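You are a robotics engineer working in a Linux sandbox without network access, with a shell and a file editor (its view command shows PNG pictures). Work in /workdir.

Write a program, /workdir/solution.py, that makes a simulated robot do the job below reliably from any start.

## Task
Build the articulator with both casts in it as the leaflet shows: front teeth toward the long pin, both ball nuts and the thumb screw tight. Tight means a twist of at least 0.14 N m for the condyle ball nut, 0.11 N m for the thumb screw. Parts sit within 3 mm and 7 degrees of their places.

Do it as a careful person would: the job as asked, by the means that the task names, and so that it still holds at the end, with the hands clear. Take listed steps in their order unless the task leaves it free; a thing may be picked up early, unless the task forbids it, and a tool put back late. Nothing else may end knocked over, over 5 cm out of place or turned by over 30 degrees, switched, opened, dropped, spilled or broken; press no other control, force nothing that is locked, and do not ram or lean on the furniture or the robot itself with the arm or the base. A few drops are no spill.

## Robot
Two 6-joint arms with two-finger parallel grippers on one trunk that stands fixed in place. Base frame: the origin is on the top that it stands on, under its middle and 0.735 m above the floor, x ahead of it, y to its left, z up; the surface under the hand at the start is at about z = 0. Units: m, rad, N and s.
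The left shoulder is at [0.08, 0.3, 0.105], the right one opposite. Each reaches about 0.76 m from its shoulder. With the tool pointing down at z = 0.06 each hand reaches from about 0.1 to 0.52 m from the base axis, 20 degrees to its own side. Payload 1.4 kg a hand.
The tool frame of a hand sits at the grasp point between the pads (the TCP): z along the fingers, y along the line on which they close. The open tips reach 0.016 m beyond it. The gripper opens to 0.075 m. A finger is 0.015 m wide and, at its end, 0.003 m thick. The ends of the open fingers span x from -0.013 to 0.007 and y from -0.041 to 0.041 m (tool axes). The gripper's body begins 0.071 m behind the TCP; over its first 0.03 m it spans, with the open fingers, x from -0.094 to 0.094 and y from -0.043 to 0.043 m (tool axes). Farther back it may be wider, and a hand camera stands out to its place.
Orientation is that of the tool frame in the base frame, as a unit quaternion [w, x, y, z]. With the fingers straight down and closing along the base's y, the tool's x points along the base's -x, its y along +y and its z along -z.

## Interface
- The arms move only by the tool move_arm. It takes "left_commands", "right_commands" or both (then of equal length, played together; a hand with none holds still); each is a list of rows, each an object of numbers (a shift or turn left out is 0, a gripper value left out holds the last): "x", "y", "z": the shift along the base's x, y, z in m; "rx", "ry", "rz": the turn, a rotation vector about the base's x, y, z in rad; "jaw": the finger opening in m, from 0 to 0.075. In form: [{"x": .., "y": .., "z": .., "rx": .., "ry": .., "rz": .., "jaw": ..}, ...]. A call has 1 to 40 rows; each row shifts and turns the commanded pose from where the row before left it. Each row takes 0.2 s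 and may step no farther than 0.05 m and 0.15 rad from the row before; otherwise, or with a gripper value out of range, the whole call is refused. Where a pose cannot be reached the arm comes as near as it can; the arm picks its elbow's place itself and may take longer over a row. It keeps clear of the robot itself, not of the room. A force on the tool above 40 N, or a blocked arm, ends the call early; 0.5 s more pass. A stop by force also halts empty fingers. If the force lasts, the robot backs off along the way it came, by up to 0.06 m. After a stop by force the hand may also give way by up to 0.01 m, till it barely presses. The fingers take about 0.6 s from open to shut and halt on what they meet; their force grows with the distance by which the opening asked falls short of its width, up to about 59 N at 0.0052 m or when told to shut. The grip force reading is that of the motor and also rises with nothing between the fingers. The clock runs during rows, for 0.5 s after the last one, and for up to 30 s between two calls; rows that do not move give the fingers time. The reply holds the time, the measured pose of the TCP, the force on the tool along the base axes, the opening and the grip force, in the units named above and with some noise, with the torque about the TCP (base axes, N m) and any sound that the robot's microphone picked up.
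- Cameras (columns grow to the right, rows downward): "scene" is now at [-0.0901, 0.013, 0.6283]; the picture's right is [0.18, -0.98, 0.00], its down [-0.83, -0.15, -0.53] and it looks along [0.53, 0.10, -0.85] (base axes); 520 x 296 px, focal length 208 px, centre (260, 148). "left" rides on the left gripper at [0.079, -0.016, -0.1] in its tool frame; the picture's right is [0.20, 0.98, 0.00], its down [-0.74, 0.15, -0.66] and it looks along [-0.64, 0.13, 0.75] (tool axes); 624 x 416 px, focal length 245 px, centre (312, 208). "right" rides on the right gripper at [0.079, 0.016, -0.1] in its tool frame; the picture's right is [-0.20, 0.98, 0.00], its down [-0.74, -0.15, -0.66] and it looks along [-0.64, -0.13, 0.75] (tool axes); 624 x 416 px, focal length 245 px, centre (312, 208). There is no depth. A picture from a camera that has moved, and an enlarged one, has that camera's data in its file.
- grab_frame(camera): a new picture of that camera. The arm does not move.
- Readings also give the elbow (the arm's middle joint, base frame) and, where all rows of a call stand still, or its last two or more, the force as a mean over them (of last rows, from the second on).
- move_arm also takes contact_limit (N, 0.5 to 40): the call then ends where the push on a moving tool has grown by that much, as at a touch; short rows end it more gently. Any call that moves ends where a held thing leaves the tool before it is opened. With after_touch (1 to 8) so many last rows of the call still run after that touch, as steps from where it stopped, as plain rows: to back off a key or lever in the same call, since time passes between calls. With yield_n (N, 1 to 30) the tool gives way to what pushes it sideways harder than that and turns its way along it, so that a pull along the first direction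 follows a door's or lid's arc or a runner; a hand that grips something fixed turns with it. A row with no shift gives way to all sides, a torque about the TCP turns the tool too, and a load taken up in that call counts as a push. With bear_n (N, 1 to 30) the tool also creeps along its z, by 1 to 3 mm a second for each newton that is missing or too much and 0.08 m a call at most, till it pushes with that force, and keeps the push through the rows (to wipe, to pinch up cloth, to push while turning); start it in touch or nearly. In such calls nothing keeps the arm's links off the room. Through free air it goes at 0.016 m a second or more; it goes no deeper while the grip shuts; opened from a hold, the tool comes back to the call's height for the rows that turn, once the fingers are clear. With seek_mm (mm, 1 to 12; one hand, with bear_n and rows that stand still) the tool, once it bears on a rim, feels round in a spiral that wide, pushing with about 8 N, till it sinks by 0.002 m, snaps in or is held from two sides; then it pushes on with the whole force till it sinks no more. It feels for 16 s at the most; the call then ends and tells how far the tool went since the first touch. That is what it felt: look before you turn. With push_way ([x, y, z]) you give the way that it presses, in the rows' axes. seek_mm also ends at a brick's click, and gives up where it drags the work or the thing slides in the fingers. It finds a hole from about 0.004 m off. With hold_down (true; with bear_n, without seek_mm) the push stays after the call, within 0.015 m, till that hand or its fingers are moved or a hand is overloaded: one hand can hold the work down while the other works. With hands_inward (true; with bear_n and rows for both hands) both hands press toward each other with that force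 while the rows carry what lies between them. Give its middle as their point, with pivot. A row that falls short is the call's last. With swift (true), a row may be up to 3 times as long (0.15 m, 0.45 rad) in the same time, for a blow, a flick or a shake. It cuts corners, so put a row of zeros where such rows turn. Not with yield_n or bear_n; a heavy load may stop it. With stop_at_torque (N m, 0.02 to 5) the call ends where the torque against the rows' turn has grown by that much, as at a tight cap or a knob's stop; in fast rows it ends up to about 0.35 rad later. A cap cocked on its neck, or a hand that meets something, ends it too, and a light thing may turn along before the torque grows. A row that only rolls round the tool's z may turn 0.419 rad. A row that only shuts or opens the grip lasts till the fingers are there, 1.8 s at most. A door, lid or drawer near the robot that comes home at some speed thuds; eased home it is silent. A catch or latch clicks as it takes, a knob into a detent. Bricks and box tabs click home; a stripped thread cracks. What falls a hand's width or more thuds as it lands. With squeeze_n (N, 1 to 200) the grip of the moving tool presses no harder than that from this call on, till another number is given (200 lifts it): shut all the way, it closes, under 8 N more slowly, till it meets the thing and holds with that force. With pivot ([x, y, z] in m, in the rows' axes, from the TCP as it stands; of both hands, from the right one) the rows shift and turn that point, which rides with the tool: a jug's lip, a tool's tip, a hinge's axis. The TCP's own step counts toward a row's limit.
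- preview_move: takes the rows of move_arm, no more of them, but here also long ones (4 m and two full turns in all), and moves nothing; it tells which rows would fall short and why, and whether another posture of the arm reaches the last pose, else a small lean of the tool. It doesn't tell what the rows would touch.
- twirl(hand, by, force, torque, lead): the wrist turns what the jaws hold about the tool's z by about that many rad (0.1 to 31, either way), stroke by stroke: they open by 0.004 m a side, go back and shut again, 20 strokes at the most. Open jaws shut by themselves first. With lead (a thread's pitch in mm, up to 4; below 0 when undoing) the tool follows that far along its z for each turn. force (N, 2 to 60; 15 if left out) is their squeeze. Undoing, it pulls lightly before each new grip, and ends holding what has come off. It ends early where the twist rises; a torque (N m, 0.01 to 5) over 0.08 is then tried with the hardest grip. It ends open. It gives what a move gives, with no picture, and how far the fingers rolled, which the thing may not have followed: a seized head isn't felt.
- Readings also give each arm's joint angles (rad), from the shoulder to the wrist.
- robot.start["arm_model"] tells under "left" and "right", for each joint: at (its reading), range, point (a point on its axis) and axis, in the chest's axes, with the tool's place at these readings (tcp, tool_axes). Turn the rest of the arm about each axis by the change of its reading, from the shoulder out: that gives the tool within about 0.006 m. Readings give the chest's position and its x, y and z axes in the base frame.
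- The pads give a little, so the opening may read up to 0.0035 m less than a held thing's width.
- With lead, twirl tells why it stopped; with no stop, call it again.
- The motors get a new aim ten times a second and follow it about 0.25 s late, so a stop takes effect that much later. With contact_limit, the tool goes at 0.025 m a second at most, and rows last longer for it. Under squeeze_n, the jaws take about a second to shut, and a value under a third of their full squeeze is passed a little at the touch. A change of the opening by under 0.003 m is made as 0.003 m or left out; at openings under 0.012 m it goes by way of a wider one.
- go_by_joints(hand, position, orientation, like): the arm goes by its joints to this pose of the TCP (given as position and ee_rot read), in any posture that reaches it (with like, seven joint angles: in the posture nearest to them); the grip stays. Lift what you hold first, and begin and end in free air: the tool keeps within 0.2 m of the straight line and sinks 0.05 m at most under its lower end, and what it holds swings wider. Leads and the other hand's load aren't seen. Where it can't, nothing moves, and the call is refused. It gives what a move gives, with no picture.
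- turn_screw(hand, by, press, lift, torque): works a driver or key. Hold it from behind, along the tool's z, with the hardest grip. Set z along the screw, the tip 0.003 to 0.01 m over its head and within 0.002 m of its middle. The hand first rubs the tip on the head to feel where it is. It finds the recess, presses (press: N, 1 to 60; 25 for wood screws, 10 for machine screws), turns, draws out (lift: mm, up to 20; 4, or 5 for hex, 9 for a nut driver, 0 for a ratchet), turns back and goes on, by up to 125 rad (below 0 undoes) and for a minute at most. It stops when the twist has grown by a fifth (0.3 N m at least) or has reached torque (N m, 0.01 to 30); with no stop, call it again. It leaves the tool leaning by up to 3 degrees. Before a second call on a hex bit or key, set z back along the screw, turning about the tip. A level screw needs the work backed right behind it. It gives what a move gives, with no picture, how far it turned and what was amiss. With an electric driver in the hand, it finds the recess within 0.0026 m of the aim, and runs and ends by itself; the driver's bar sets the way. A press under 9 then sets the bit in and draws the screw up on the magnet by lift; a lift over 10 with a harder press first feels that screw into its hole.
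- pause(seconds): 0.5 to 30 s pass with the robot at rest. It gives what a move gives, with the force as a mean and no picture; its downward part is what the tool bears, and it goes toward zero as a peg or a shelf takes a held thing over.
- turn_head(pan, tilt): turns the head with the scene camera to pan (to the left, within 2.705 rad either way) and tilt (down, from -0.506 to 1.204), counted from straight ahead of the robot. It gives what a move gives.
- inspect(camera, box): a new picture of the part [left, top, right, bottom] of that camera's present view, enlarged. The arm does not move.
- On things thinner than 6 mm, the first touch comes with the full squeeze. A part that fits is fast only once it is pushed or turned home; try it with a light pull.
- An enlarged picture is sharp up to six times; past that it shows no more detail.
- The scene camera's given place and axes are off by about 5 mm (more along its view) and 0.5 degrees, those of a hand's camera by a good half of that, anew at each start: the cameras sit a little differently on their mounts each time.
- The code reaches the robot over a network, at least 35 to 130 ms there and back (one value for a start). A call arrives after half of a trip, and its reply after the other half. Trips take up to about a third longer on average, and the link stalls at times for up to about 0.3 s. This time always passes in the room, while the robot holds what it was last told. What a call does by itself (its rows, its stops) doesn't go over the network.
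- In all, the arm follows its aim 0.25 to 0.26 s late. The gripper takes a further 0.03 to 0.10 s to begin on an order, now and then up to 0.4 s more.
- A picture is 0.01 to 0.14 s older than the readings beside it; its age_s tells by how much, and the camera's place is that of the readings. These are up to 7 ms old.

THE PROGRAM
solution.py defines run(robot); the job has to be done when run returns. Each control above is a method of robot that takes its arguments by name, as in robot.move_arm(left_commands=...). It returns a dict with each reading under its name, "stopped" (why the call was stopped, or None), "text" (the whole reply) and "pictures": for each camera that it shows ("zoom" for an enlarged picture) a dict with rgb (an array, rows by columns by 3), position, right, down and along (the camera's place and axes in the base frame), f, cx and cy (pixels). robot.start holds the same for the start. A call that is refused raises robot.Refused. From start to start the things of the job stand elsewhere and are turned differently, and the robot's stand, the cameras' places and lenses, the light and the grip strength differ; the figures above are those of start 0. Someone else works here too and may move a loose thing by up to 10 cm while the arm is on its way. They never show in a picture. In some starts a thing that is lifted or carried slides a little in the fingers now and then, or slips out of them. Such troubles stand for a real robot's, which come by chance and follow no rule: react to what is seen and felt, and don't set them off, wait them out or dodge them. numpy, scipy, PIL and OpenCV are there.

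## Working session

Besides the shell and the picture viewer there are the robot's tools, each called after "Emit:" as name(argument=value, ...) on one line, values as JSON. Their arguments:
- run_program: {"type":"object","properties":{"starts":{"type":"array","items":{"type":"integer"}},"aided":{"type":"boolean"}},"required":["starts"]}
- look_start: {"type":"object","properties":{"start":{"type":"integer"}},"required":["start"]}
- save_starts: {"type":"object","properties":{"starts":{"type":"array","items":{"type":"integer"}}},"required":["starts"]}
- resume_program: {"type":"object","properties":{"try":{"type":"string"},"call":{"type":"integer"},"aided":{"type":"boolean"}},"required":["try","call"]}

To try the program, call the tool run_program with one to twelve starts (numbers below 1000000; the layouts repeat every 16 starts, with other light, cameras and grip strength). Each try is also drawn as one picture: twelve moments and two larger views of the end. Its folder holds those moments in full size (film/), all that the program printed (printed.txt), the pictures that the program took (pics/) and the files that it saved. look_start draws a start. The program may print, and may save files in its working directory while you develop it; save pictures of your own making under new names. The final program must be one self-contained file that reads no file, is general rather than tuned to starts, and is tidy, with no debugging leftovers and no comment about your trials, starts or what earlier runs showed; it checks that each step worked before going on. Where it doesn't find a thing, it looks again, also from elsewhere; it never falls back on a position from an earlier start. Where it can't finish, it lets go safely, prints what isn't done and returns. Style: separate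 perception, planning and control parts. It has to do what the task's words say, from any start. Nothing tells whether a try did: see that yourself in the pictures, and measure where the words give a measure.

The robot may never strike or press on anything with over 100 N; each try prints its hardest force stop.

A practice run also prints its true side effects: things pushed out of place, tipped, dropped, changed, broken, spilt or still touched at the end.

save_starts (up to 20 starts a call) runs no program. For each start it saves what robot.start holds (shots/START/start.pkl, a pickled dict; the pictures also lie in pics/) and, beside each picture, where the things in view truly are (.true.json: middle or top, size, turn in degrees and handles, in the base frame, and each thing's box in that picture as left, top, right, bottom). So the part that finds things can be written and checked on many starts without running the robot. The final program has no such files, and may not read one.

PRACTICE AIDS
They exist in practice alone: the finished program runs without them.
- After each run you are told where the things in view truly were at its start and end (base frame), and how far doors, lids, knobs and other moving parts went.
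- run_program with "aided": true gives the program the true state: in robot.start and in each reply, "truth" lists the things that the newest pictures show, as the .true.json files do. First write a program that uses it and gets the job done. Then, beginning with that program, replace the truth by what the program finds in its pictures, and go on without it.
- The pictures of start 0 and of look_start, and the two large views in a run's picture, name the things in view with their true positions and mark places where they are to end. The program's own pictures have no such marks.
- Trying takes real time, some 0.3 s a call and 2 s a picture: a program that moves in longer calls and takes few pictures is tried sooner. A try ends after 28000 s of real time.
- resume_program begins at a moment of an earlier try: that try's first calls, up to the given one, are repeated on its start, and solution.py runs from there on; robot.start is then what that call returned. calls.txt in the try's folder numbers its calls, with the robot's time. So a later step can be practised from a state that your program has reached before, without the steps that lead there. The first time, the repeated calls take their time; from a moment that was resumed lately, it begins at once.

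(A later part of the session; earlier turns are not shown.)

View /workdir/pics/a.png

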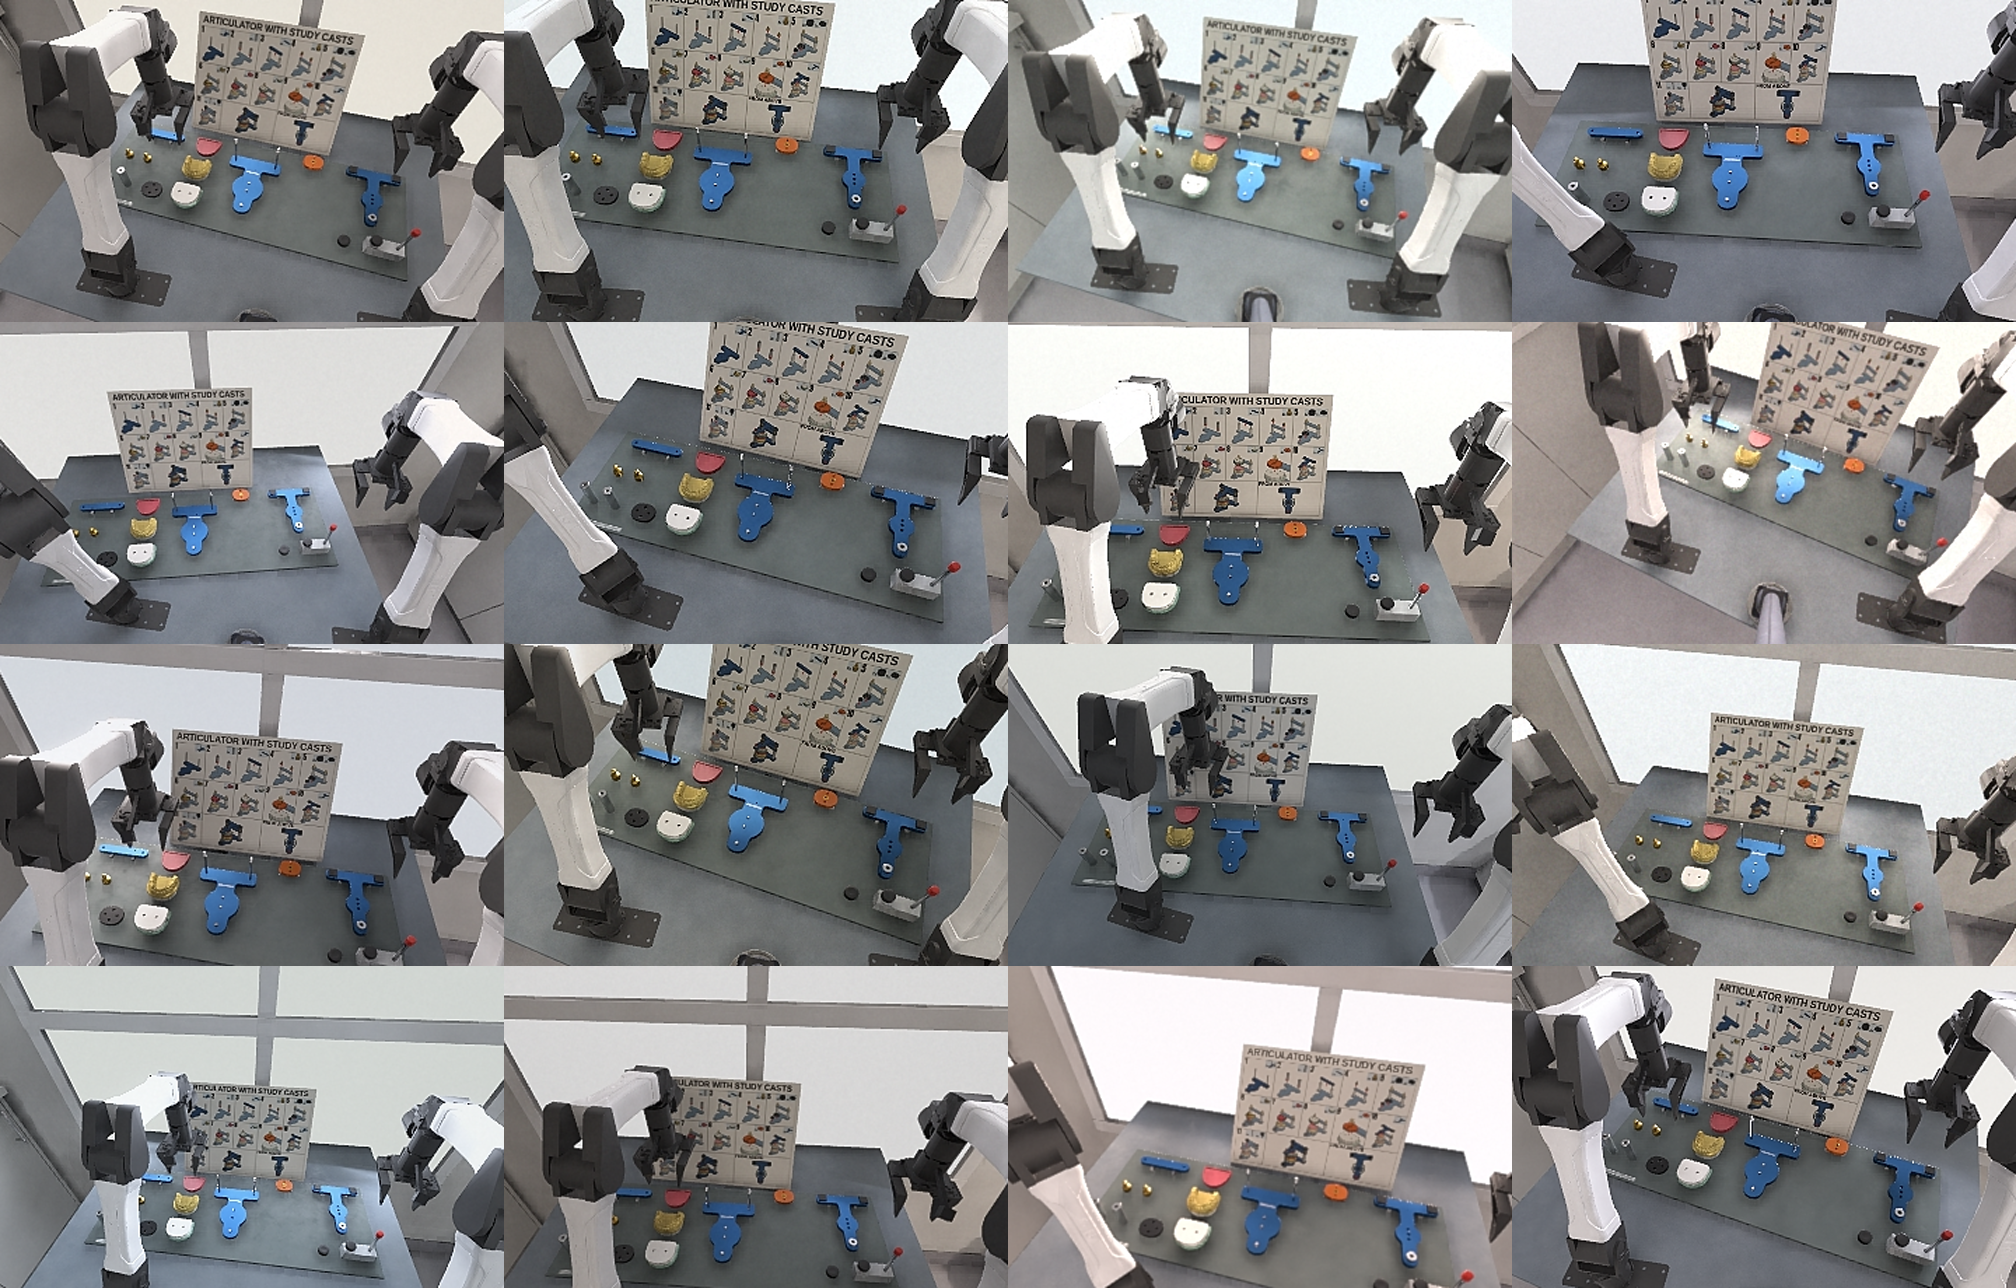

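View /workdir/runs/003_start0/film.png

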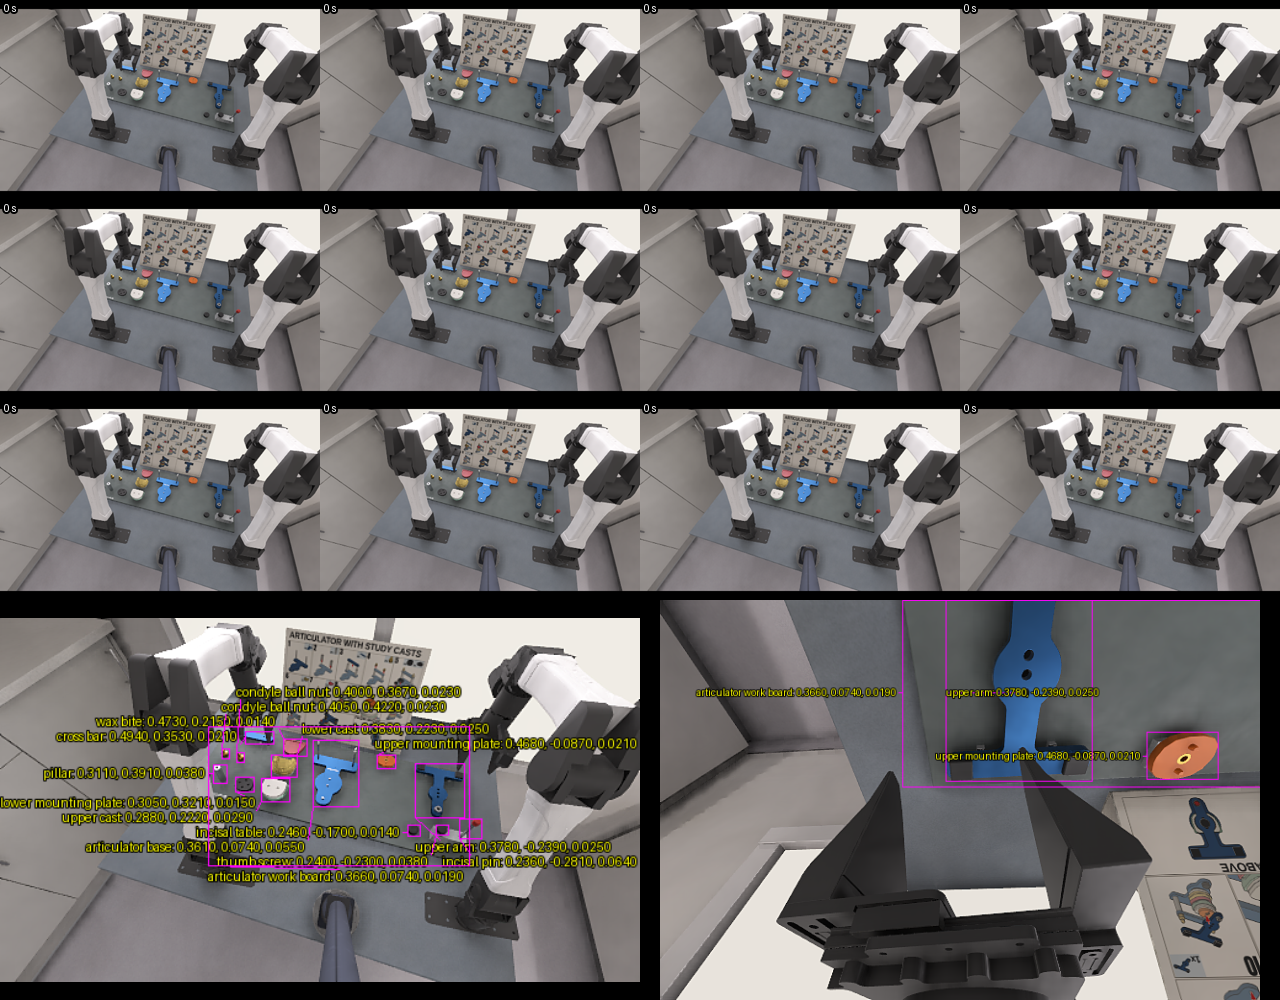

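```bash
cd /workdir; python3 -c "
import cv2,glob,numpy as np,json,pickle
for i in range(16):
    T={}
    for c in ['scene','left','right']:
        for t in json.load(open(f'shots/{i}/pics/000_{c}.true.json'))['things']:
            T[(t['name'],tuple(t['centre']))]=t
    b=[t for t in T.values() if t['name']=='articulator base'][0]
    u=[t for t in T.values() if t['name']=='upper arm'][0]
    d=np.array(u['centre'][:2])-b['centre'][:2]
    a=np.arctan2(d[1],d[0])-np.arctan2(50,310)
    R=np.array([[np.cos(a),-np.sin(a)],[np.sin(a),np.cos(a)]])
    s=pickle.load(open(f'shots/{i}/start.pkl','rb'))
    print(i,b['centre'],b['yaw'],round(np.degrees(a),1),s['left_position'],s['right_position'],s['left_ee_rot'],s['head pan, tilt'],[ (p['f'],p['rgb'].shape[:2]) for p in s['pictures'].values()],s['pictures']['scene']['position'],s['chest position'],s['arm_model']['left']['point'][0])
    print('   ',' | '.join('%s %s %d'%(t['name'].replace('mounting ','').replace('articulator ','').replace('condyle ball ',''),np.round(1000*R.T@(np.array(t['centre'][:2])-b['centre'][:2])).astype(int),t['yaw']-b['yaw']) for t in sorted(T.values(),key=lambda t:t['name']) if t is not b))
"
```

```text
0 [0.361, 0.074, 0.055] -96.0 -96.1 [0.392, 0.2968, 0.1181] [0.3962, -0.2967, 0.1216] [-0.017, 0.0, 1.0, -0.002] [0.183, 1.007] [(208.0, (296, 520)), (245.3, (416, 624)), (245.3, (416, 624))] [-0.0901  0.013   0.6283] [0.0002, 0.0001, 0.1047] [0.06, 0.3, -0.0409]
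    work board [-1  5] 0 | nut [-351    7] 0 | nut [-295    8] 0 | cross bar [-291  103] 0 | incisal pin [366 -87] 0 | incisal table [255 -89] 0 | lower cast [-150    6] 0 | lower plate [-240  -82] 0 | pillar [-365  -83] 0 | pillar [-310  -83] 0 | thumb screw [315 -88] 0 | upper arm [309  50] 0 | upper cast [-139  -88] 0 | upper plate [149 123] 0 | wax bite [-152   97] 0
1 [0.362, 0.087, 0.055] -95.0 -95.1 [0.3965, 0.2964, 0.1167] [0.3966, -0.2966, 0.1214] [-0.009, 0.001, 1.0, -0.003] [0.065, 1.009] [(237.1, (296, 520)), (245.3, (416, 624)), (245.3, (416, 624))] [-0.0891  0.0046  0.6282] [0.0, -0.0001, 0.105] [0.06, 0.3, -0.0409]
    work board [0 4] 0 | nut [-350    7] 0 | nut [-296    8] 0 | cross bar [-291  102] 0 | incisal pin [366 -88] 0 | incisal table [255 -89] 0 | lower cast [-150    7] 0 | lower plate [-240  -83] 0 | pillar [-365  -83] 0 | pillar [-310  -83] 0 | thumb screw [315 -88] 0 | upper arm [309  50] 0 | upper cast [-140  -89] 0 | upper plate [149 123] 0 | wax bite [-151   96] 0
2 [0.366, 0.044, 0.055] -100.0 -100.8 [0.3966, 0.2967, 0.116] [0.3977, -0.2962, 0.1211] [-0.007, 0.0, 1.0, -0.002] [0.093, 1.033] [(187.3, (296, 520)), (245.3, (416, 624)), (245.3, (416, 624))] [-0.0909  0.0063  0.6264] [-0.0001, -0.0, 0.1049] [0.06, 0.3, -0.0409]
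    work board [0 5] 0 | nut [-351    7] 0 | nut [-295    8] 0 | cross bar [-290  102] 0 | incisal pin [367 -87] 0 | incisal table [255 -89] 0 | lower cast [-150    7] 0 | lower plate [-240  -82] 0 | pillar [-365  -83] 0 | pillar [-310  -83] 0 | thumb screw [315 -88] 0 | upper arm [309  50] 0 | upper cast [-140  -89] 0 | upper plate [150 123] 0 | wax bite [-151   96] 0Traceback (most recent call last):
  File "<string>", line 8, in <module>
    b=[t for t in T.values() if t['name']=='articulator base'][0]
      ~~~~~~~~~~~~~~~~~~~~~~~~~~~~~~~~~~~~~~~~~~~~~~~~~~~~~~~~^^^
IndexError: list index out of range
```

```bash
cd /workdir; cat shots/3/pics/*.true.json | head -c 1500; echo; python3 -c "
import cv2,glob,numpy as np,json,pickle
for i in range(16):
    T={}
    for c in ['scene','left','right']:
        for t in json.load(open(f'shots/{i}/pics/000_{c}.true.json'))['things']:
            T[(t['name'],tuple(t['centre']))]=t
    s=pickle.load(open(f'shots/{i}/start.pkl','rb'))
    print(i,len(T),s['left_position'],s['right_position'],s['left_ee_rot'],s['head pan, tilt'],[ (p['f'],p['rgb'].shape[:2]) for p in s['pictures'].values()],s['pictures']['scene']['position'],s['chest position'],s['arm_model']['left']['point'][0])
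    b=[t for t in T.values() if t['name']=='articulator base']
    u=[t for t in T.values() if t['name']=='upper arm']
    if not b or not u: print('   ',[(t['name'],t['centre']) for t in T.values()]);continue
    b=b[0];u=u[0]
    d=np.array(u['centre'][:2])-b['centre'][:2]
    a=np.arctan2(d[1],d[0])-np.arctan2(50,310)
    R=np.array([[np.cos(a),-np.sin(a)],[np.sin(a),np.cos(a)]])
    print('  ',b['centre'],b['yaw'],round(np.degrees(a),1))
    print('   ',' | '.join('%s %s %d'%(t['name'].replace('mounting ','').replace('articulator ','').replace('condyle ball ',''),np.round(1000*R.T@(np.array(t['centre'][:2])-b['centre'][:2])).astype(int),t['yaw']-b['yaw']) for t in sorted(T.values(),key=lambda t:t['name']) if t is not b))
"
```

```text
{"time_s": 0.0, "things": [{"name": "pillar", "centre": [0.18, 0.498, 0.038], "size": [0.02, 0.02, 0.059], "yaw": -81.0, "tilt": 0, "foot_top_z": [0.008, 0.067], "box": [80, 61, 162, 119]}, {"name": "pillar", "centre": [0.188, 0.443, 0.038], "size": [0.02, 0.02, 0.059], "yaw": -81.0, "tilt": 0, "foot_top_z": [0.008, 0.067], "box": [0, 54, 87, 111]}, {"name": "cross bar", "centre": [0.374, 0.451, 0.021], "size": [0.136, 0.024, 0.01], "yaw": -81.0, "tilt": 0, "foot_top_z": [0.016, 0.026], "box": [68, 229, 172, 252]}, {"name": "incisal table", "centre": [0.263, -0.117, 0.014], "size": [0.028, 0.028, 0.011], "yaw": -81.0, "tilt": 0, "foot_top_z": [0.008, 0.019]}, {"name": "lower mounting plate", "centre": [0.199, 0.374, 0.015], "size": [0.054, 0.046, 0.014], "yaw": -81.0, "tilt": 0, "foot_top_z": [0.008, 0.022], "box": [0, 51, 12, 70]}, {"name": "lower cast", "centre": [0.299, 0.298, 0.025], "size": [0.073, 0.059, 0.034], "yaw": -81.0, "tilt": 0, "foot_top_z": [0.008, 0.043]}, {"name": "wax bite", "centre": [0.388, 0.312, 0.014], "size": [0.071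, 0.059, 0.012], "yaw": -81.0, "tilt": 0, "foot_top_z": [0.008, 0.02], "box": [0, 205, 59, 248]}, {"name": "upper cast", "centre": [0.207, 0.274, 0.029], "size": [0.073, 0.059, 0.035], "yaw": -81.0, "tilt": 0, "foot_top_z": [0.012, 0.046]}, {"name": "upper mounting plate", "centre": [0.458, 0.019, 0.021], "size": [0.054, 0.046, 0.02], "yaw": -81.0, "tilt": 0, "foot_top_z": [0.011, 0.031]}, {"name": "upper arm", "centre": [0.408, -0.15, 0.02
0 16 [0.392, 0.2968, 0.1181] [0.3962, -0.2967, 0.1216] [-0.017, 0.0, 1.0, -0.002] [0.183, 1.007] [(208.0, (296, 520)), (245.3, (416, 624)), (245.3, (416, 624))] [-0.0901  0.013   0.6283] [0.0002, 0.0001, 0.1047] [0.06, 0.3, -0.0409]
   [0.361, 0.074, 0.055] -96.0 -96.1
    work board [-1  5] 0 | nut [-351    7] 0 | nut [-295    8] 0 | cross bar [-291  103] 0 | incisal pin [366 -87] 0 | incisal table [255 -89] 0 | lower cast [-150    6] 0 | lower plate [-240  -82] 0 | pillar [-365  -83] 0 | pillar [-310  -83] 0 | thumb screw [315 -88] 0 | upper arm [309  50] 0 | upper cast [-139  -88] 0 | upper plate [149 123] 0 | wax bite [-152   97] 0
1 16 [0.3965, 0.2964, 0.1167] [0.3966, -0.2966, 0.1214] [-0.009, 0.001, 1.0, -0.003] [0.065, 1.009] [(237.1, (296, 520)), (245.3, (416, 624)), (245.3, (416, 624))] [-0.0891  0.0046  0.6282] [0.0, -0.0001, 0.105] [0.06, 0.3, -0.0409]
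   [0.362, 0.087, 0.055] -95.0 -95.1
    work board [0 4] 0 | nut [-350    7] 0 | nut [-296    8] 0 | cross bar [-291  102] 0 | incisal pin [366 -88] 0 | incisal table [255 -89] 0 | lower cast [-150    7] 0 | lower plate [-240  -83] 0 | pillar [-365  -83] 0 | pillar [-310  -83] 0 | thumb screw [315 -88] 0 | upper arm [309  50] 0 | upper cast [-140  -89] 0 | upper plate [149 123] 0 | wax bite [-151   96] 0
2 16 [0.3966, 0.2967, 0.116] [0.3977, -0.2962, 0.1211] [-0.007, 0.0, 1.0, -0.002] [0.093, 1.033] [(187.3, (296, 520)), (245.3, (416, 624)), (245.3, (416, 624))] [-0.0909  0.0063  0.6264] [-0.0001, -0.0, 0.1049] [0.06, 0.3, -0.0409]
   [0.366, 0.044, 0.055] -100.0 -100.8
    work board [0 5] 0 | nut [-351    7] 0 | nut [-295    8] 0 | cross bar [-290  102] 0 | incisal pin [367 -87] 0 | incisal table [255 -89] 0 | lower cast [-150    7] 0 | lower plate [-240  -82] 0 | pillar [-365  -83] 0 | pillar [-310  -83] 0 | thumb screw [315 -88] 0 | upper arm [309  50] 0 | upper cast [-140  -89] 0 | upper plate [150 123] 0 | wax bite [-151   96] 0
3 14 [0.189, 0.6272, 0.1167] [0.3966, -0.2961, 0.1222] [0.0, -0.002, 1.0, 0.005] [0.211, 1.044] [(229.9, (296, 520)), (245.3, (416, 624)), (245.3, (416, 624))] [-0.0929  0.0144  0.6258] [-0.0002, 0.0001, 0.1051] [0.06, 0.3, -0.0409]
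    [('pillar', [0.18, 0.498, 0.038]), ('pillar', [0.188, 0.443, 0.038]), ('cross bar', [0.374, 0.451, 0.021]), ('incisal table', [0.263, -0.117, 0.014]), ('lower mounting plate', [0.199, 0.374, 0.015]), ('lower cast', [0.299, 0.298, 0.025]), ('wax bite', [0.388, 0.312, 0.014]), ('upper cast', [0.207, 0.274, 0.029]), ('upper mounting plate', [0.458, 0.019, 0.021]), ('upper arm', [0.408, -0.15, 0.025]), ('incisal pin', [0.28, -0.226, 0.064]), ('condyle ball nut', [0.271, 0.496, 0.023]), ('condyle ball nut', [0.279, 0.442, 0.023]), ('thumb screw', [0.272, -0.176, 0.038])]
4 16 [0.158, 0.5383, 0.1207] [0.3968, -0.2961, 0.1213] [-0.007, -0.003, 1.0, -0.001] [0.129, 0.97] [(179.4, (296, 520)), (245.3, (416, 624)), (245.3, (416, 624))] [-0.0871  0.0095  0.631 ] [0.0, 0.0001, 0.105] [0.06, 0.3, -0.0409]
   [0.317, 0.192, 0.055] -77.0 -78.0
    work board [0 4] 0 | nut [-350    6] 0 | nut [-295    6] 0 | cross bar [-291  102] 0 | incisal pin [366 -86] 0 | incisal table [255 -88] 0 | lower cast [-150    5] 0 | lower plate [-239  -83] 0 | pillar [-364  -84] 0 | pillar [-309  -84] 0 | thumb screw [316 -88] 0 | upper arm [309  50] 0 | upper cast [-140  -89] 0 | upper plate [149 124] 0 | wax bite [-151   96] 0
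5 16 [0.2025, 0.6232, 0.1163] [0.3958, -0.2965, 0.1215] [-0.002, -0.001, 1.0, 0.007] [0.305, 1.012] [(236.8, (296, 520)), (245.3, (416, 624)), (245.3, (416, 624))] [-0.0925  0.0213  0.6278] [-0.0, 0.0001, 0.105] [0.06, 0.3, -0.0409]
   [0.332, 0.125, 0.055] -89.0 -89.6
    work board [0 4] 0 | nut [-350    5] 0 | nut [-295    6] 0 | cross bar [-290  101] 0 | incisal pin [367 -86] 0 | incisal table [256 -88] 0 | lower cast [-150    6] 0 | lower plate [-239  -84] 0 | pillar [-364  -85] 0 | pillar [-309  -84] 0 | thumb screw [316 -87] 0 | upper arm [310  50] 0 | upper cast [-139  -89] 0 | upper plate [149 124] 0 | wax bite [-151   96] 0
6 16 [0.3965, 0.2967, 0.1162] [0.3979, -0.2965, 0.1213] [-0.007, -0.001, 1.0, -0.003] [0.183, 0.846] [(240.0, (296, 520)), (245.3, (416, 624)), (245.3, (416, 624))] [-0.0806  0.0148  0.6405] [0.0, -0.0, 0.1049] [0.06, 0.3, -0.0409]
   [0.335, 0.133, 0.055] -82.0 -82.1
    work board [0 5] 0 | nut [-350    7] 0 | nut [-295    8] 0 | cross bar [-291  102] 0 | incisal pin [364 -89] 1 | incisal table [256 -88] 0 | leaflet [ 13 273] 1 | lower cast [-150    7] 0 | lower plate [-240  -82] 0 | pillar [-364  -84] 0 | thumb screw [316 -88] 0 | upper arm [310  50] 0 | upper cast [-139  -89] 0 | upper plate [149 124] 0 | wax bite [-151   97] 0
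7 16 [0.3959, 0.297, 0.1168] [0.3965, -0.2967, 0.1214] [-0.009, 0.0, 1.0, -0.002] [0.269, 1.119] [(179.7, (296, 520)), (245.3, (416, 624)), (245.3, (416, 624))] [-0.0989  0.0167  0.6207] [-0.0001, -0.0001, 0.105] [0.06, 0.3, -0.0409]
   [0.364, 0.02, 0.055] -100.0 -100.4
    work board [0 4] 0 | nut [-350    7] 0 | nut [-295    7] 0 | cross bar [-291  102] 0 | incisal pin [367 -86] 0 | incisal table [256 -88] 0 | lower cast [-150    6] 0 | lower plate [-239  -83] 0 | pillar [-364  -83] 0 | pillar [-309  -83] 0 | thumb screw [316 -87] 0 | upper arm [310  50] 0 | upper cast [-139  -89] 0 | upper plate [149 124] 0 | wax bite [-151   96] 0
8 15 [0.3959, 0.2964, 0.1173] [0.3958, -0.2966, 0.1217] [-0.008, -0.001, 1.0, -0.003] [0.154, 0.82] [(223.8, (296, 520)), (245.3, (416, 624)), (245.3, (416, 624))] [-0.0789  0.0125  0.6426] [-0.0, -0.0, 0.1051] [0.06, 0.3, -0.0409]
   [0.337, 0.108, 0.055] -91.0 -91.3
    work board [0 5] 0 | nut [-350    7] 0 | nut [-295    7] 0 | cross bar [-291  103] 0 | incisal pin [366 -87] 0 | incisal table [255 -88] 0 | leaflet [ 20 269] 1 | lower cast [-150    7] 0 | lower plate [-240  -82] 0 | thumb screw [315 -88] 0 | upper arm [309  50] 0 | upper cast [-140  -88] 0 | upper plate [149 123] 0 | wax bite [-151   97] 0
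9 16 [0.3946, 0.2966, 0.12] [0.3967, -0.2962, 0.1221] [-0.011, 0.0, 1.0, -0.002] [0.187, 1.042] [(235.7, (296, 520)), (245.3, (416, 624)), (245.3, (416, 624))] [-0.0925  0.0127  0.6258] [-0.0001, 0.0002, 0.1049] [0.06, 0.3, -0.0409]
   [0.338, 0.072, 0.055] -100.0 -100.8
    work board [-1  4] 0 | nut [-350    5] 0 | nut [-295    6] 0 | cross bar [-291  101] 0 | incisal pin [367 -87] 0 | incisal table [255 -89] 0 | lower cast [-151    5] 0 | lower plate [-240  -83] 0 | pillar [-365  -85] 0 | pillar [-310  -85] 0 | thumb screw [315 -87] 0 | upper arm [309  50] 0 | upper cast [-140  -90] 0 | upper plate [149 123] 0 | wax bite [-152   95] 0
10 14 [0.3935, 0.2968, 0.117] [0.3957, -0.297, 0.1214] [-0.013, -0.001, 1.0, -0.003] [0.279, 0.983] [(193.3, (296, 520)), (245.3, (416, 624)), (245.3, (416, 624))] [-0.0902  0.02    0.6299] [0.0002, 0.0002, 0.105] [0.06, 0.3, -0.0409]
   [0.307, 0.172, 0.055] -78.0 -78.8
    work board [0 4] 0 | cross bar [-291  101] 0 | incisal pin [367 -87] 0 | incisal table [256 -88] 0 | leaflet [-13 263] 0 | lower cast [-150    6] 0 | pillar [-364  -84] 0 | pillar [-309  -84] 0 | thumb screw [316 -88] 0 | upper arm [310  50] 0 | upper cast [-139  -89] 0 | upper plate [149 123] 0 | wax bite [-151   96] 0
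11 14 [0.1893, 0.6282, 0.1173] [0.3963, -0.2962, 0.122] [-0.001, -0.001, 1.0, 0.008] [0.351, 0.895] [(197.3, (296, 520)), (245.3, (416, 624)), (245.3, (416, 624))] [-0.0867  0.0268  0.6366] [-0.0001, -0.0001, 0.1049] [0.06, 0.3, -0.0409]
    [('pillar', [0.209, 0.507, 0.038]), ('pillar', [0.216, 0.452, 0.038]), ('cross bar', [0.402, 0.454, 0.021]), ('incisal table', [0.273, -0.11, 0.014]), ('lower mounting plate', [0.224, 0.383, 0.015]), ('lower cast', [0.322, 0.304, 0.025]), ('wax bite', [0.412, 0.315, 0.014]), ('upper cast', [0.229, 0.283, 0.029]), ('upper mounting plate', [0.472, 0.02, 0.021]), ('upper arm', [0.417, -0.148, 0.025]), ('incisal pin', [0.287, -0.22, 0.064]), ('condyle ball nut', [0.3, 0.503, 0.023]), ('condyle ball nut', [0.307, 0.448, 0.023]), ('thumb screw', [0.28, -0.169, 0.038])]
12 16 [0.3969, 0.2964, 0.1169] [0.3961, -0.2971, 0.1219] [-0.008, 0.0, 1.0, -0.003] [0.215, 0.796] [(180.4, (296, 520)), (245.3, (416, 624)), (245.3, (416, 624))] [-0.0786  0.0177  0.6446] [0.0, -0.0, 0.1049] [0.06, 0.3, -0.0409]
   [0.351, 0.131, 0.055] -85.0 -85.3
    work board [0 4] 0 | nut [-350    6] 0 | nut [-295    6] 0 | cross bar [-291  102] 0 | incisal pin [364 -87] 1 | incisal table [256 -89] 0 | leaflet [  7 261] 0 | lower cast [-150    6] 0 | lower plate [-240  -83] 0 | pillar [-364  -84] 0 | thumb screw [316 -88] 0 | upper arm [309  50] 0 | upper cast [-140  -89] 0 | upper plate [149 123] 0 | wax bite [-152   96] 0
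13 16 [0.3972, 0.2964, 0.1179] [0.3922, -0.2966, 0.1239] [-0.007, 0.0, 1.0, -0.003] [0.173, 0.782] [(210.1, (296, 520)), (245.3, (416, 624)), (245.3, (416, 624))] [-0.0772  0.0145  0.6459] [0.0001, -0.0, 0.1051] [0.06, 0.3, -0.0409]
   [0.345, 0.13, 0.055] -84.0 -84.8
    work board [0 4] 0 | nut [-350    6] 0 | nut [-295    7] 0 | cross bar [-291  102] 0 | incisal pin [367 -87] 0 | incisal table [256 -89] 0 | leaflet [-37 268] -3 | lower cast [-150    6] 0 | lower plate [-240  -83] 0 | pillar [-364  -84] 0 | thumb screw [316 -88] 0 | upper arm [310  50] 0 | upper cast [-139  -89] 0 | upper plate [149 124] 0 | wax bite [-151   96] 0
14 14 [0.1889, 0.6277, 0.1165] [0.3967, -0.2963, 0.1219] [-0.001, -0.002, 1.0, 0.006] [0.405, 0.813] [(236.0, (296, 520)), (245.3, (416, 624)), (245.3, (416, 624))] [-0.0842  0.0326  0.6432] [-0.0, 0.0001, 0.1049] [0.06, 0.3, -0.0409]
    [('pillar', [0.213, 0.513, 0.038]), ('pillar', [0.22, 0.458, 0.038]), ('cross bar', [0.406, 0.462, 0.021]), ('incisal table', [0.283, -0.103, 0.014]), ('lower mounting plate', [0.229, 0.389, 0.015]), ('lower cast', [0.328, 0.311, 0.025]), ('wax bite', [0.417, 0.323, 0.014]), ('upper cast', [0.235, 0.289, 0.029]), ('upper mounting plate', [0.481, 0.028, 0.021]), ('upper arm', [0.427, -0.14, 0.025]), ('incisal pin', [0.298, -0.213, 0.064]), ('condyle ball nut', [0.304, 0.51, 0.023]), ('condyle ball nut', [0.311, 0.455, 0.023]), ('thumb screw', [0.291, -0.163, 0.038])]
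15 16 [0.3967, 0.2968, 0.1133] [0.3979, -0.2964, 0.1209] [-0.007, 0.001, 1.0, -0.002] [0.161, 0.97] [(224.8, (296, 520)), (245.3, (416, 624)), (245.3, (416, 624))] [-0.0874  0.0117  0.6309] [0.0, -0.0001, 0.1049] [0.06, 0.3, -0.0409]
   [0.349, 0.047, 0.055] -102.0 -102.6
    work board [0 5] 0 | nut [-350    7] 0 | nut [-295    8] 0 | cross bar [-291  103] 0 | incisal pin [367 -86] 0 | incisal table [256 -88] 0 | lower cast [-150    6] 0 | lower plate [-239  -82] 0 | pillar [-364  -83] 0 | pillar [-309  -83] 0 | thumb screw [316 -88] 0 | upper arm [310  50] 0 | upper cast [-139  -89] 0 | upper plate [150 124] 0 | wax bite [-151   97] 0
```

```bash
cd /workdir; cat > solution.py <<'EOF'
import time, os, numpy as np
def run(robot):
    print(os.getcwd(), os.path.exists('/workdir/shots'), os.cpu_count(), [a for a in dir(robot) if not a.startswith('__')])
    def mv(tag,**k):
        t=time.time()
        r=robot.move_arm(**k)
        print(tag,'%.2fs'%(time.time()-t),r['clock'],r['left_position'],r['left_ee_rot'],r['left_ft_force'],r['stopped'],list(r['pictures'].keys()))
        return r
    r=mv('up',left_commands=[{'z':0.02}]*2)
    print(r['text']); print({k:type(v) for k,v in r.items()}); print(type(r['pictures']),type(r))
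    r=mv('y',left_commands=[{'y':-0.03,'x':-0.005}]*7)
    for i in range(3): mv('0',left_commands=[{}])
    for ax in 'xyz':
        for i in range(6): mv('+'+ax,left_commands=[{ax:0.001}])
        for i in range(8): mv('-'+ax,left_commands=[{ax:-0.001}])
    t=time.time(); r=robot.grab_frame(camera='left'); print(time.time()-t, r.keys(), r['text'])
    t=time.time(); r=robot.pause(seconds=0.5); print(time.time()-t, r.keys(), r['text'])
    t=time.time(); r=robot.preview_move(left_commands=[{'x':0.3}]); print(time.time()-t, r.keys(), r['text'])
EOF
```

```text
(no output)
```

Emit:
run_program(starts=[0])

```text
start 0: the program ran to its end; ended at 38 s after 50 calls; force stops 0; side effects: none; picture: runs/004_start0/film.png
truly, at the start (base frame, m): pillar middle [0.317, 0.446, 0.038], turned -96.0 degrees; pillar middle [0.311, 0.391, 0.038], turned -96.0 degrees; cross bar middle [0.494, 0.353, 0.021], turned -96.0 degrees; incisal table middle [0.246, -0.17, 0.014], turned -96.0 degrees; lower mounting plate middle [0.305, 0.321, 0.015], turned -96.0 degrees; lower cast middle [0.383, 0.223, 0.025], turned -96.0 degrees; wax bite middle [0.473, 0.215, 0.014], turned -96.0 degrees; upper cast middle [0.288, 0.222, 0.029], turned -96.0 degrees; upper mounting plate middle [0.468, -0.087, 0.021], turned -96.0 degrees; upper arm middle [0.378, -0.239, 0.025], turned -96.0 degrees; incisal pin middle [0.236, -0.281, 0.064], turned -96.0 degrees; condyle ball nut middle [0.405, 0.422, 0.023], turned -96.0 degrees; condyle ball nut middle [0.4, 0.367, 0.023], turned -96.0 degrees; thumb screw middle [0.24, -0.23, 0.038], turned -96.0 degrees; articulator base middle [0.361, 0.074, 0.055], turned -96.0 degrees; articulator work board middle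 [0.366, 0.074, 0.019], turned -96.0 degrees
truly, at the end (base frame, m): pillar middle [0.311, 0.391, 0.038], turned -96.0 degrees; cross bar middle [0.494, 0.353, 0.021], turned -96.0 degrees; incisal table middle [0.246, -0.17, 0.014], turned -96.0 degrees; lower mounting plate middle [0.305, 0.321, 0.015], turned -96.0 degrees; lower cast middle [0.383, 0.223, 0.025], turned -96.0 degrees; wax bite middle [0.473, 0.215, 0.014], turned -96.0 degrees; upper cast middle [0.288, 0.222, 0.029], turned -96.0 degrees; upper mounting plate middle [0.468, -0.087, 0.021], turned -96.0 degrees; upper arm middle [0.378, -0.239, 0.025], turned -96.0 degrees; incisal pin middle [0.236, -0.281, 0.064], turned -96.0 degrees; condyle ball nut middle [0.405, 0.422, 0.023], turned -96.0 degrees; condyle ball nut middle [0.4, 0.367, 0.023], turned -96.0 degrees; thumb screw middle [0.24, -0.23, 0.038], turned -96.0 degrees; articulator base middle [0.361, 0.074, 0.055], turned -96.0 degrees; articulator work board middle [0.366, 0.074, 0.019], turned -96.0 degrees; leaflet middle [0.635, 0.067, 0.133], turned -96.0 degrees
 0.1499] [-0.011, 0.001, 1.0, -0.003] [-6.3, 3.5, -4.1] None []
+z 0.71s 30.9 [0.3655, 0.1468, 0.1501] [-0.009, 0.002, 1.0, -0.004] [4.7, -3.2, 2.9] None []
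-z 0.71s 31.6 [0.3654, 0.1466, 0.1499] [-0.01, 0.002, 1.0, -0.004] [1.5, -0.9, 0.8] None []
-z 0.71s 32.4 [0.3651, 0.1464, 0.1482] [-0.011, 0.002, 1.0, -0.003] [-3.1, 2.4, -1.1] None []
-z 0.71s 33.1 [0.3654, 0.1464, 0.1482] [-0.01, 0.002, 1.0, -0.003] [0.6, 0.1, 0.4] None []
-z 0.55s 33.9 [0.3654, 0.1464, 0.1482] [-0.01, 0.002, 1.0, -0.003] [0.8, 1.0, 0.8] None []
-z 0.55s 34.6 [0.3655, 0.1461, 0.1479] [-0.01, 0.002, 1.0, -0.003] [2.3, -1.2, 1.1] None []
-z 0.57s 35.4 [0.3657, 0.1461, 0.1479] [-0.01, 0.002, 1.0, -0.003] [1.2, 0.1, -0.4] None []
-z 0.57s 36.2 [0.3653, 0.1463, 0.1447] [-0.011, 0.002, 1.0, -0.003] [-1.9, 1.2, -1.3] None []
-z 0.55s 36.9 [0.3656, 0.1463, 0.1446] [-0.011, 0.002, 1.0, -0.003] [1.3, -0.1, 0.7] None []
0.5421206951141357 dict_keys(['stopped', 'text', 'taken', 'pictures']) taken
1.1160728931427002 dict_keys(['stopped', 'text', 'clock', 'left_position', 'left_ee_rot', 'left_ft_force', 'left_mean force', 'left_ft_torque', 'left_grip_width', 'left_grip_force', 'left_joint angles', 'left_elbow', 'right_position', 'right_ee_rot', 'right_ft_force', 'right_mean force', 'right_ft_torque', 'right_grip_width', 'right_grip_force', 'right_joint angles', 'right_elbow', 'chest position', 'chest axes', 'head pan, tilt', 'pictures']) clock: 38.0
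left_position: [0.3655, 0.1463, 0.1446]
left_ee_rot: [-0.011, 0.002, 1.0, -0.003]
left_ft_force: [1.0, -1.3, 0.2]
left_mean force: [1.25, -0.31, 0.32]
left_ft_torque: [0.02, 0.03, -0.01]
left_grip_width: 0.075
left_grip_force: 0.0
left_joint angles: [0.408, 0.463, 0.0, 1.18, 1.518, 1.557, 0.405]
left_elbow: [0.186, 0.2451, 0.3411]
right_position: [0.3962, -0.2964, 0.1216]
right_ee_rot: [-0.013, 0.001, 1.0, 0.002]
right_ft_force: [-0.3, 0.5, -0.3]
right_mean force: [-0.1, 0.21, -0.1]
right_ft_torque: [-0.01, 0.0, -0.02]
right_grip_width: 0.075
right_grip_force: 0.1
right_joint angles: [0.007, 0.45, 0.0, 1.288, 1.429, 1.567, 0.009]
right_elbow: [0.1951, -0.299, 0.343]
chest position: [0.0002, 0.0001, 0.1047]
chest axes: [[1.0, 0.0, 0.0], [0.0, 1.0, 0.0], [0.0, 0.0, 1.0]]
head pan, tilt: [0.183, 1.007]
0.289003849029541 dict_keys(['stopped', 'text', 'left hand would fall short', 'pictures']) left hand would fall short: row 1 (row 1: joint 4 at its end (1 is at the shoulder); short by 0.288 m and 0.0 rad; no clear posture reaches the last pose from here)
```

```bash
cd /workdir; d=$(ls -d runs/* | tail -1); cat $d/printed.txt; ls $d/pics | head -30
```

```text
/workdir/runs/004_start0 True 2 ['Refused', '_answer', '_n', 'start']
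up 1.09s 1.0 [0.3903, 0.297, 0.147] [-0.016, 0.0, 1.0, -0.002] [-0.6, -0.3, -0.8] None []
clock: 1.0
left_position: [0.3903, 0.297, 0.147]
left_ee_rot: [-0.016, 0.0, 1.0, -0.002]
left_ft_force: [-0.6, -0.3, -0.8]
left_ft_torque: [-0.01, -0.02, -0.01]
left_grip_width: 0.075
left_grip_force: 0.0
left_joint angles: [0.007, 0.442, 0.0, 1.201, 1.531, 1.567, 0.007]
left_elbow: [0.1931, 0.299, 0.344]
left hand out of reach, approached as far as the arm can: row 2 (row 2: joint 4 at its end (1 is at the shoulder); short by 0.01 m and 0.0 rad)
right_position: [0.3962, -0.2964, 0.1216]
right_ee_rot: [-0.013, 0.001, 1.0, 0.002]
right_ft_force: [-0.1, -0.3, -0.2]
right_ft_torque: [0.05, 0.02, 0.0]
right_grip_width: 0.075
right_grip_force: 0.0
right_joint angles: [0.007, 0.45, 0.0, 1.288, 1.429, 1.567, 0.009]
right_elbow: [0.1951, -0.299, 0.343]
left joints allow a turn about the tool's z of: [2.094, -2.094]
chest position: [0.0002, 0.0001, 0.1047]
chest axes: [[1.0, 0.0, 0.0], [0.0, 1.0, 0.0], [0.0, 0.0, 1.0]]
head pan, tilt: [0.183, 1.007]
{'stopped': <class 'NoneType'>, 'text': <class 'str'>, 'clock': <class 'float'>, 'left_position': <class 'list'>, 'left_ee_rot': <class 'list'>, 'left_ft_force': <class 'list'>, 'left_ft_torque': <class 'list'>, 'left_grip_width': <class 'float'>, 'left_grip_force': <class 'float'>, 'left_joint angles': <class 'list'>, 'left_elbow': <class 'list'>, 'left hand out of reach, approached as far as the arm can': <class 'str'>, 'right_position': <class 'list'>, 'right_ee_rot': <class 'list'>, 'right_ft_force': <class 'list'>, 'right_ft_torque': <class 'list'>, 'right_grip_width': <class 'float'>, 'right_grip_force': <class 'float'>, 'right_joint angles': <class 'list'>, 'right_elbow': <class 'list'>, "left joints allow a turn about the tool's z of": <class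 'list'>, 'chest position': <class 'list'>, 'chest axes': <class 'list'>, 'head pan, tilt': <class 'list'>, 'pictures': <class 'dict'>}
<class 'dict'> <class 'dict'>
y 1.51s 2.7 [0.3659, 0.1479, 0.1472] [-0.012, 0.003, 1.0, -0.002] [-2.6, 0.9, -0.9] None []
0 0.63s 3.5 [0.3658, 0.1479, 0.1472] [-0.012, 0.003, 1.0, -0.002] [-2.0, 1.1, -1.9] None []
0 0.82s 4.2 [0.3658, 0.1479, 0.1472] [-0.012, 0.003, 1.0, -0.002] [-1.8, 1.0, -1.3] None []
0 0.81s 5.0 [0.3658, 0.1479, 0.1472] [-0.012, 0.003, 1.0, -0.002] [-2.3, 1.4, -0.9] None []
+x 0.72s 5.7 [0.3677, 0.148, 0.147] [-0.012, 0.002, 1.0, -0.003] [-4.3, 0.6, -2.0] None []
+x 0.91s 6.5 [0.368, 0.1475, 0.1468] [-0.012, 0.002, 1.0, -0.003] [-1.7, 0.3, -1.4] None []
+x 0.91s 7.3 [0.3691, 0.1471, 0.1464] [-0.012, 0.002, 1.0, -0.003] [-2.2, 1.6, -1.2] None []
+x 0.77s 8.0 [0.3693, 0.1473, 0.1464] [-0.012, 0.002, 1.0, -0.003] [-1.7, 0.5, -0.2] None []
+x 0.74s 8.8 [0.3707, 0.1474, 0.1459] [-0.011, 0.001, 1.0, -0.003] [-2.3, -0.4, -1.4] None []
+x 0.94s 9.5 [0.3719, 0.1466, 0.1455] [-0.011, 0.001, 1.0, -0.003] [-2.4, 0.7, -1.2] None []
-x 0.68s 10.3 [0.3719, 0.1466, 0.1455] [-0.011, 0.001, 1.0, -0.003] [-2.2, 0.2, -1.1] None []
-x 0.80s 11.1 [0.3721, 0.1469, 0.1456] [-0.01, 0.001, 1.0, -0.003] [2.0, -2.0, 1.6] None []
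-x 0.82s 11.8 [0.3709, 0.1469, 0.1444] [-0.013, 0.002, 1.0, -0.002] [2.2, -1.0, 0.3] None []
-x 0.58s 12.6 [0.3696, 0.1467, 0.1443] [-0.014, 0.002, 1.0, -0.001] [-2.0, 1.0, -0.4] None []
-x 0.93s 13.3 [0.3688, 0.1478, 0.1444] [-0.013, 0.002, 1.0, -0.002] [2.5, -0.6, 1.0] None []
-x 0.78s 14.1 [0.3679, 0.1482, 0.1442] [-0.013, 0.002, 1.0, -0.002] [3.8, -1.2, 1.7] None []
-x 0.77s 14.8 [0.3671, 0.1476, 0.1449] [-0.012, 0.003, 1.0, -0.002] [4.7, -1.4, 0.8] None []
-x 0.95s 15.8 [0.3661, 0.1475, 0.1444] [-0.013, 0.002, 1.0, -0.002] [2.1, -0.2, 1.1] None []
+y 0.82s 16.5 [0.3656, 0.1477, 0.1445] [-0.014, 0.002, 1.0, -0.002] [1.4, 0.7, -2.7] None []
+y 0.97s 17.3 [0.3663, 0.1489, 0.1443] [-0.014, 0.001, 1.0, -0.001] [2.1, -0.7, 1.6] None []
+y 0.62s 18.0 [0.3654, 0.1498, 0.145] [-0.013, 0.001, 1.0, -0.002] [-0.1, -1.7, 0.5] None []
+y 0.74s 18.8 [0.3657, 0.1507, 0.1449] [-0.013, 0.001, 1.0, -0.002] [1.7, -1.2, 0.0] None []
+y 0.78s 19.6 [0.3648, 0.1521, 0.1447] [-0.014, 0.001, 1.0, -0.001] [2.3, -2.3, 1.7] None []
+y 0.75s 20.3 [0.3652, 0.1533, 0.1442] [-0.014, 0.0, 1.0, -0.001] [2.9, -1.3, 1.3] None []
-y 0.89s 21.1 [0.3652, 0.1528, 0.144] [-0.014, 0.001, 1.0, -0.001] [1.3, -1.1, 1.2] None []
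-y 0.94s 21.8 [0.3647, 0.1523, 0.1443] [-0.014, 0.002, 1.0, -0.001] [-0.7, -0.3, -1.6] None []
-y 1.08s 22.6 [0.3652, 0.1513, 0.1447] [-0.013, 0.001, 1.0, -0.002] [-0.7, 0.2, -1.8] None []
-y 0.82s 23.3 [0.365, 0.1508, 0.1445] [-0.012, 0.002, 1.0, -0.002] [-1.4, 1.2, -1.3] None []
-y 0.85s 24.1 [0.3651, 0.1501, 0.1451] [-0.011, 0.002, 1.0, -0.002] [-1.2, 1.8, -1.6] None []
-y 0.60s 24.8 [0.3654, 0.149, 0.1462] [-0.01, 0.002, 1.0, -0.003] [-1.3, 1.2, -1.5] None []
-y 0.80s 25.6 [0.366, 0.1476, 0.147] [-0.01, 0.002, 1.0, -0.003] [-1.9, 1.9, -0.8] None []
-y 0.77s 26.3 [0.3662, 0.1467, 0.1464] [-0.01, 0.002, 1.0, -0.003] [-1.7, 1.2, -1.9] None []
+z 0.74s 27.1 [0.3664, 0.1467, 0.1469] [-0.009, 0.002, 1.0, -0.003] [-1.9, 0.8, -1.4] None []
+z 0.77s 27.9 [0.3654, 0.1463, 0.1479] [-0.01, 0.001, 1.0, -0.003] [-1.1, 1.0, -1.5] None []
+z 0.57s 28.6 [0.3655, 0.1463, 0.1479] [-0.01, 0.001, 1.0, -0.003] [-1.4, 1.9, -0.5] None []
+z 0.74s 29.4 [0.3651, 0.1466, 0.148] [-0.011, 0.001, 1.0, -0.003] [-1.1, 0.4, -1.4] None []
+z 0.78s 30.1 [0.3653, 0.1465, 0.1499] [-0.011, 0.001, 1.0, -0.003] [-6.3, 3.5, -4.1] None []
+z 0.71s 30.9 [0.3655, 0.1468, 0.1501] [-0.009, 0.002, 1.0, -0.004] [4.7, -3.2, 2.9] None []
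-z 0.71s 31.6 [0.3654, 0.1466, 0.1499] [-0.01, 0.002, 1.0, -0.004] [1.5, -0.9, 0.8] None []
-z 0.71s 32.4 [0.3651, 0.1464, 0.1482] [-0.011, 0.002, 1.0, -0.003] [-3.1, 2.4, -1.1] None []
-z 0.71s 33.1 [0.3654, 0.1464, 0.1482] [-0.01, 0.002, 1.0, -0.003] [0.6, 0.1, 0.4] None []
-z 0.55s 33.9 [0.3654, 0.1464, 0.1482] [-0.01, 0.002, 1.0, -0.003] [0.8, 1.0, 0.8] None []
-z 0.55s 34.6 [0.3655, 0.1461, 0.1479] [-0.01, 0.002, 1.0, -0.003] [2.3, -1.2, 1.1] None []
-z 0.57s 35.4 [0.3657, 0.1461, 0.1479] [-0.01, 0.002, 1.0, -0.003] [1.2, 0.1, -0.4] None []
-z 0.57s 36.2 [0.3653, 0.1463, 0.1447] [-0.011, 0.002, 1.0, -0.003] [-1.9, 1.2, -1.3] None []
-z 0.55s 36.9 [0.3656, 0.1463, 0.1446] [-0.011, 0.002, 1.0, -0.003] [1.3, -0.1, 0.7] None []
0.5421206951141357 dict_keys(['stopped', 'text', 'taken', 'pictures']) taken
1.1160728931427002 dict_keys(['stopped', 'text', 'clock', 'left_position', 'left_ee_rot', 'left_ft_force', 'left_mean force', 'left_ft_torque', 'left_grip_width', 'left_grip_force', 'left_joint angles', 'left_elbow', 'right_position', 'right_ee_rot', 'right_ft_force', 'right_mean force', 'right_ft_torque', 'right_grip_width', 'right_grip_force', 'right_joint angles', 'right_elbow', 'chest position', 'chest axes', 'head pan, tilt', 'pictures']) clock: 38.0
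left_position: [0.3655, 0.1463, 0.1446]
left_ee_rot: [-0.011, 0.002, 1.0, -0.003]
left_ft_force: [1.0, -1.3, 0.2]
left_mean force: [1.25, -0.31, 0.32]
left_ft_torque: [0.02, 0.03, -0.01]
left_grip_width: 0.075
left_grip_force: 0.0
left_joint angles: [0.408, 0.463, 0.0, 1.18, 1.518, 1.557, 0.405]
left_elbow: [0.186, 0.2451, 0.3411]
right_position: [0.3962, -0.2964, 0.1216]
right_ee_rot: [-0.013, 0.001, 1.0, 0.002]
right_ft_force: [-0.3, 0.5, -0.3]
right_mean force: [-0.1, 0.21, -0.1]
right_ft_torque: [-0.01, 0.0, -0.02]
right_grip_width: 0.075
right_grip_force: 0.1
right_joint angles: [0.007, 0.45, 0.0, 1.288, 1.429, 1.567, 0.009]
right_elbow: [0.1951, -0.299, 0.343]
chest position: [0.0002, 0.0001, 0.1047]
chest axes: [[1.0, 0.0, 0.0], [0.0, 1.0, 0.0], [0.0, 0.0, 1.0]]
head pan, tilt: [0.183, 1.007]
0.289003849029541 dict_keys(['stopped', 'text', 'left hand would fall short', 'pictures']) left hand would fall short: row 1 (row 1: joint 4 at its end (1 is at the shoulder); short by 0.288 m and 0.0 rad; no clear posture reaches the last pose from here)
000_left.json
000_left.png
000_right.json
000_right.png
000_scene.json
000_scene.png
054_left.json
054_left.png
```

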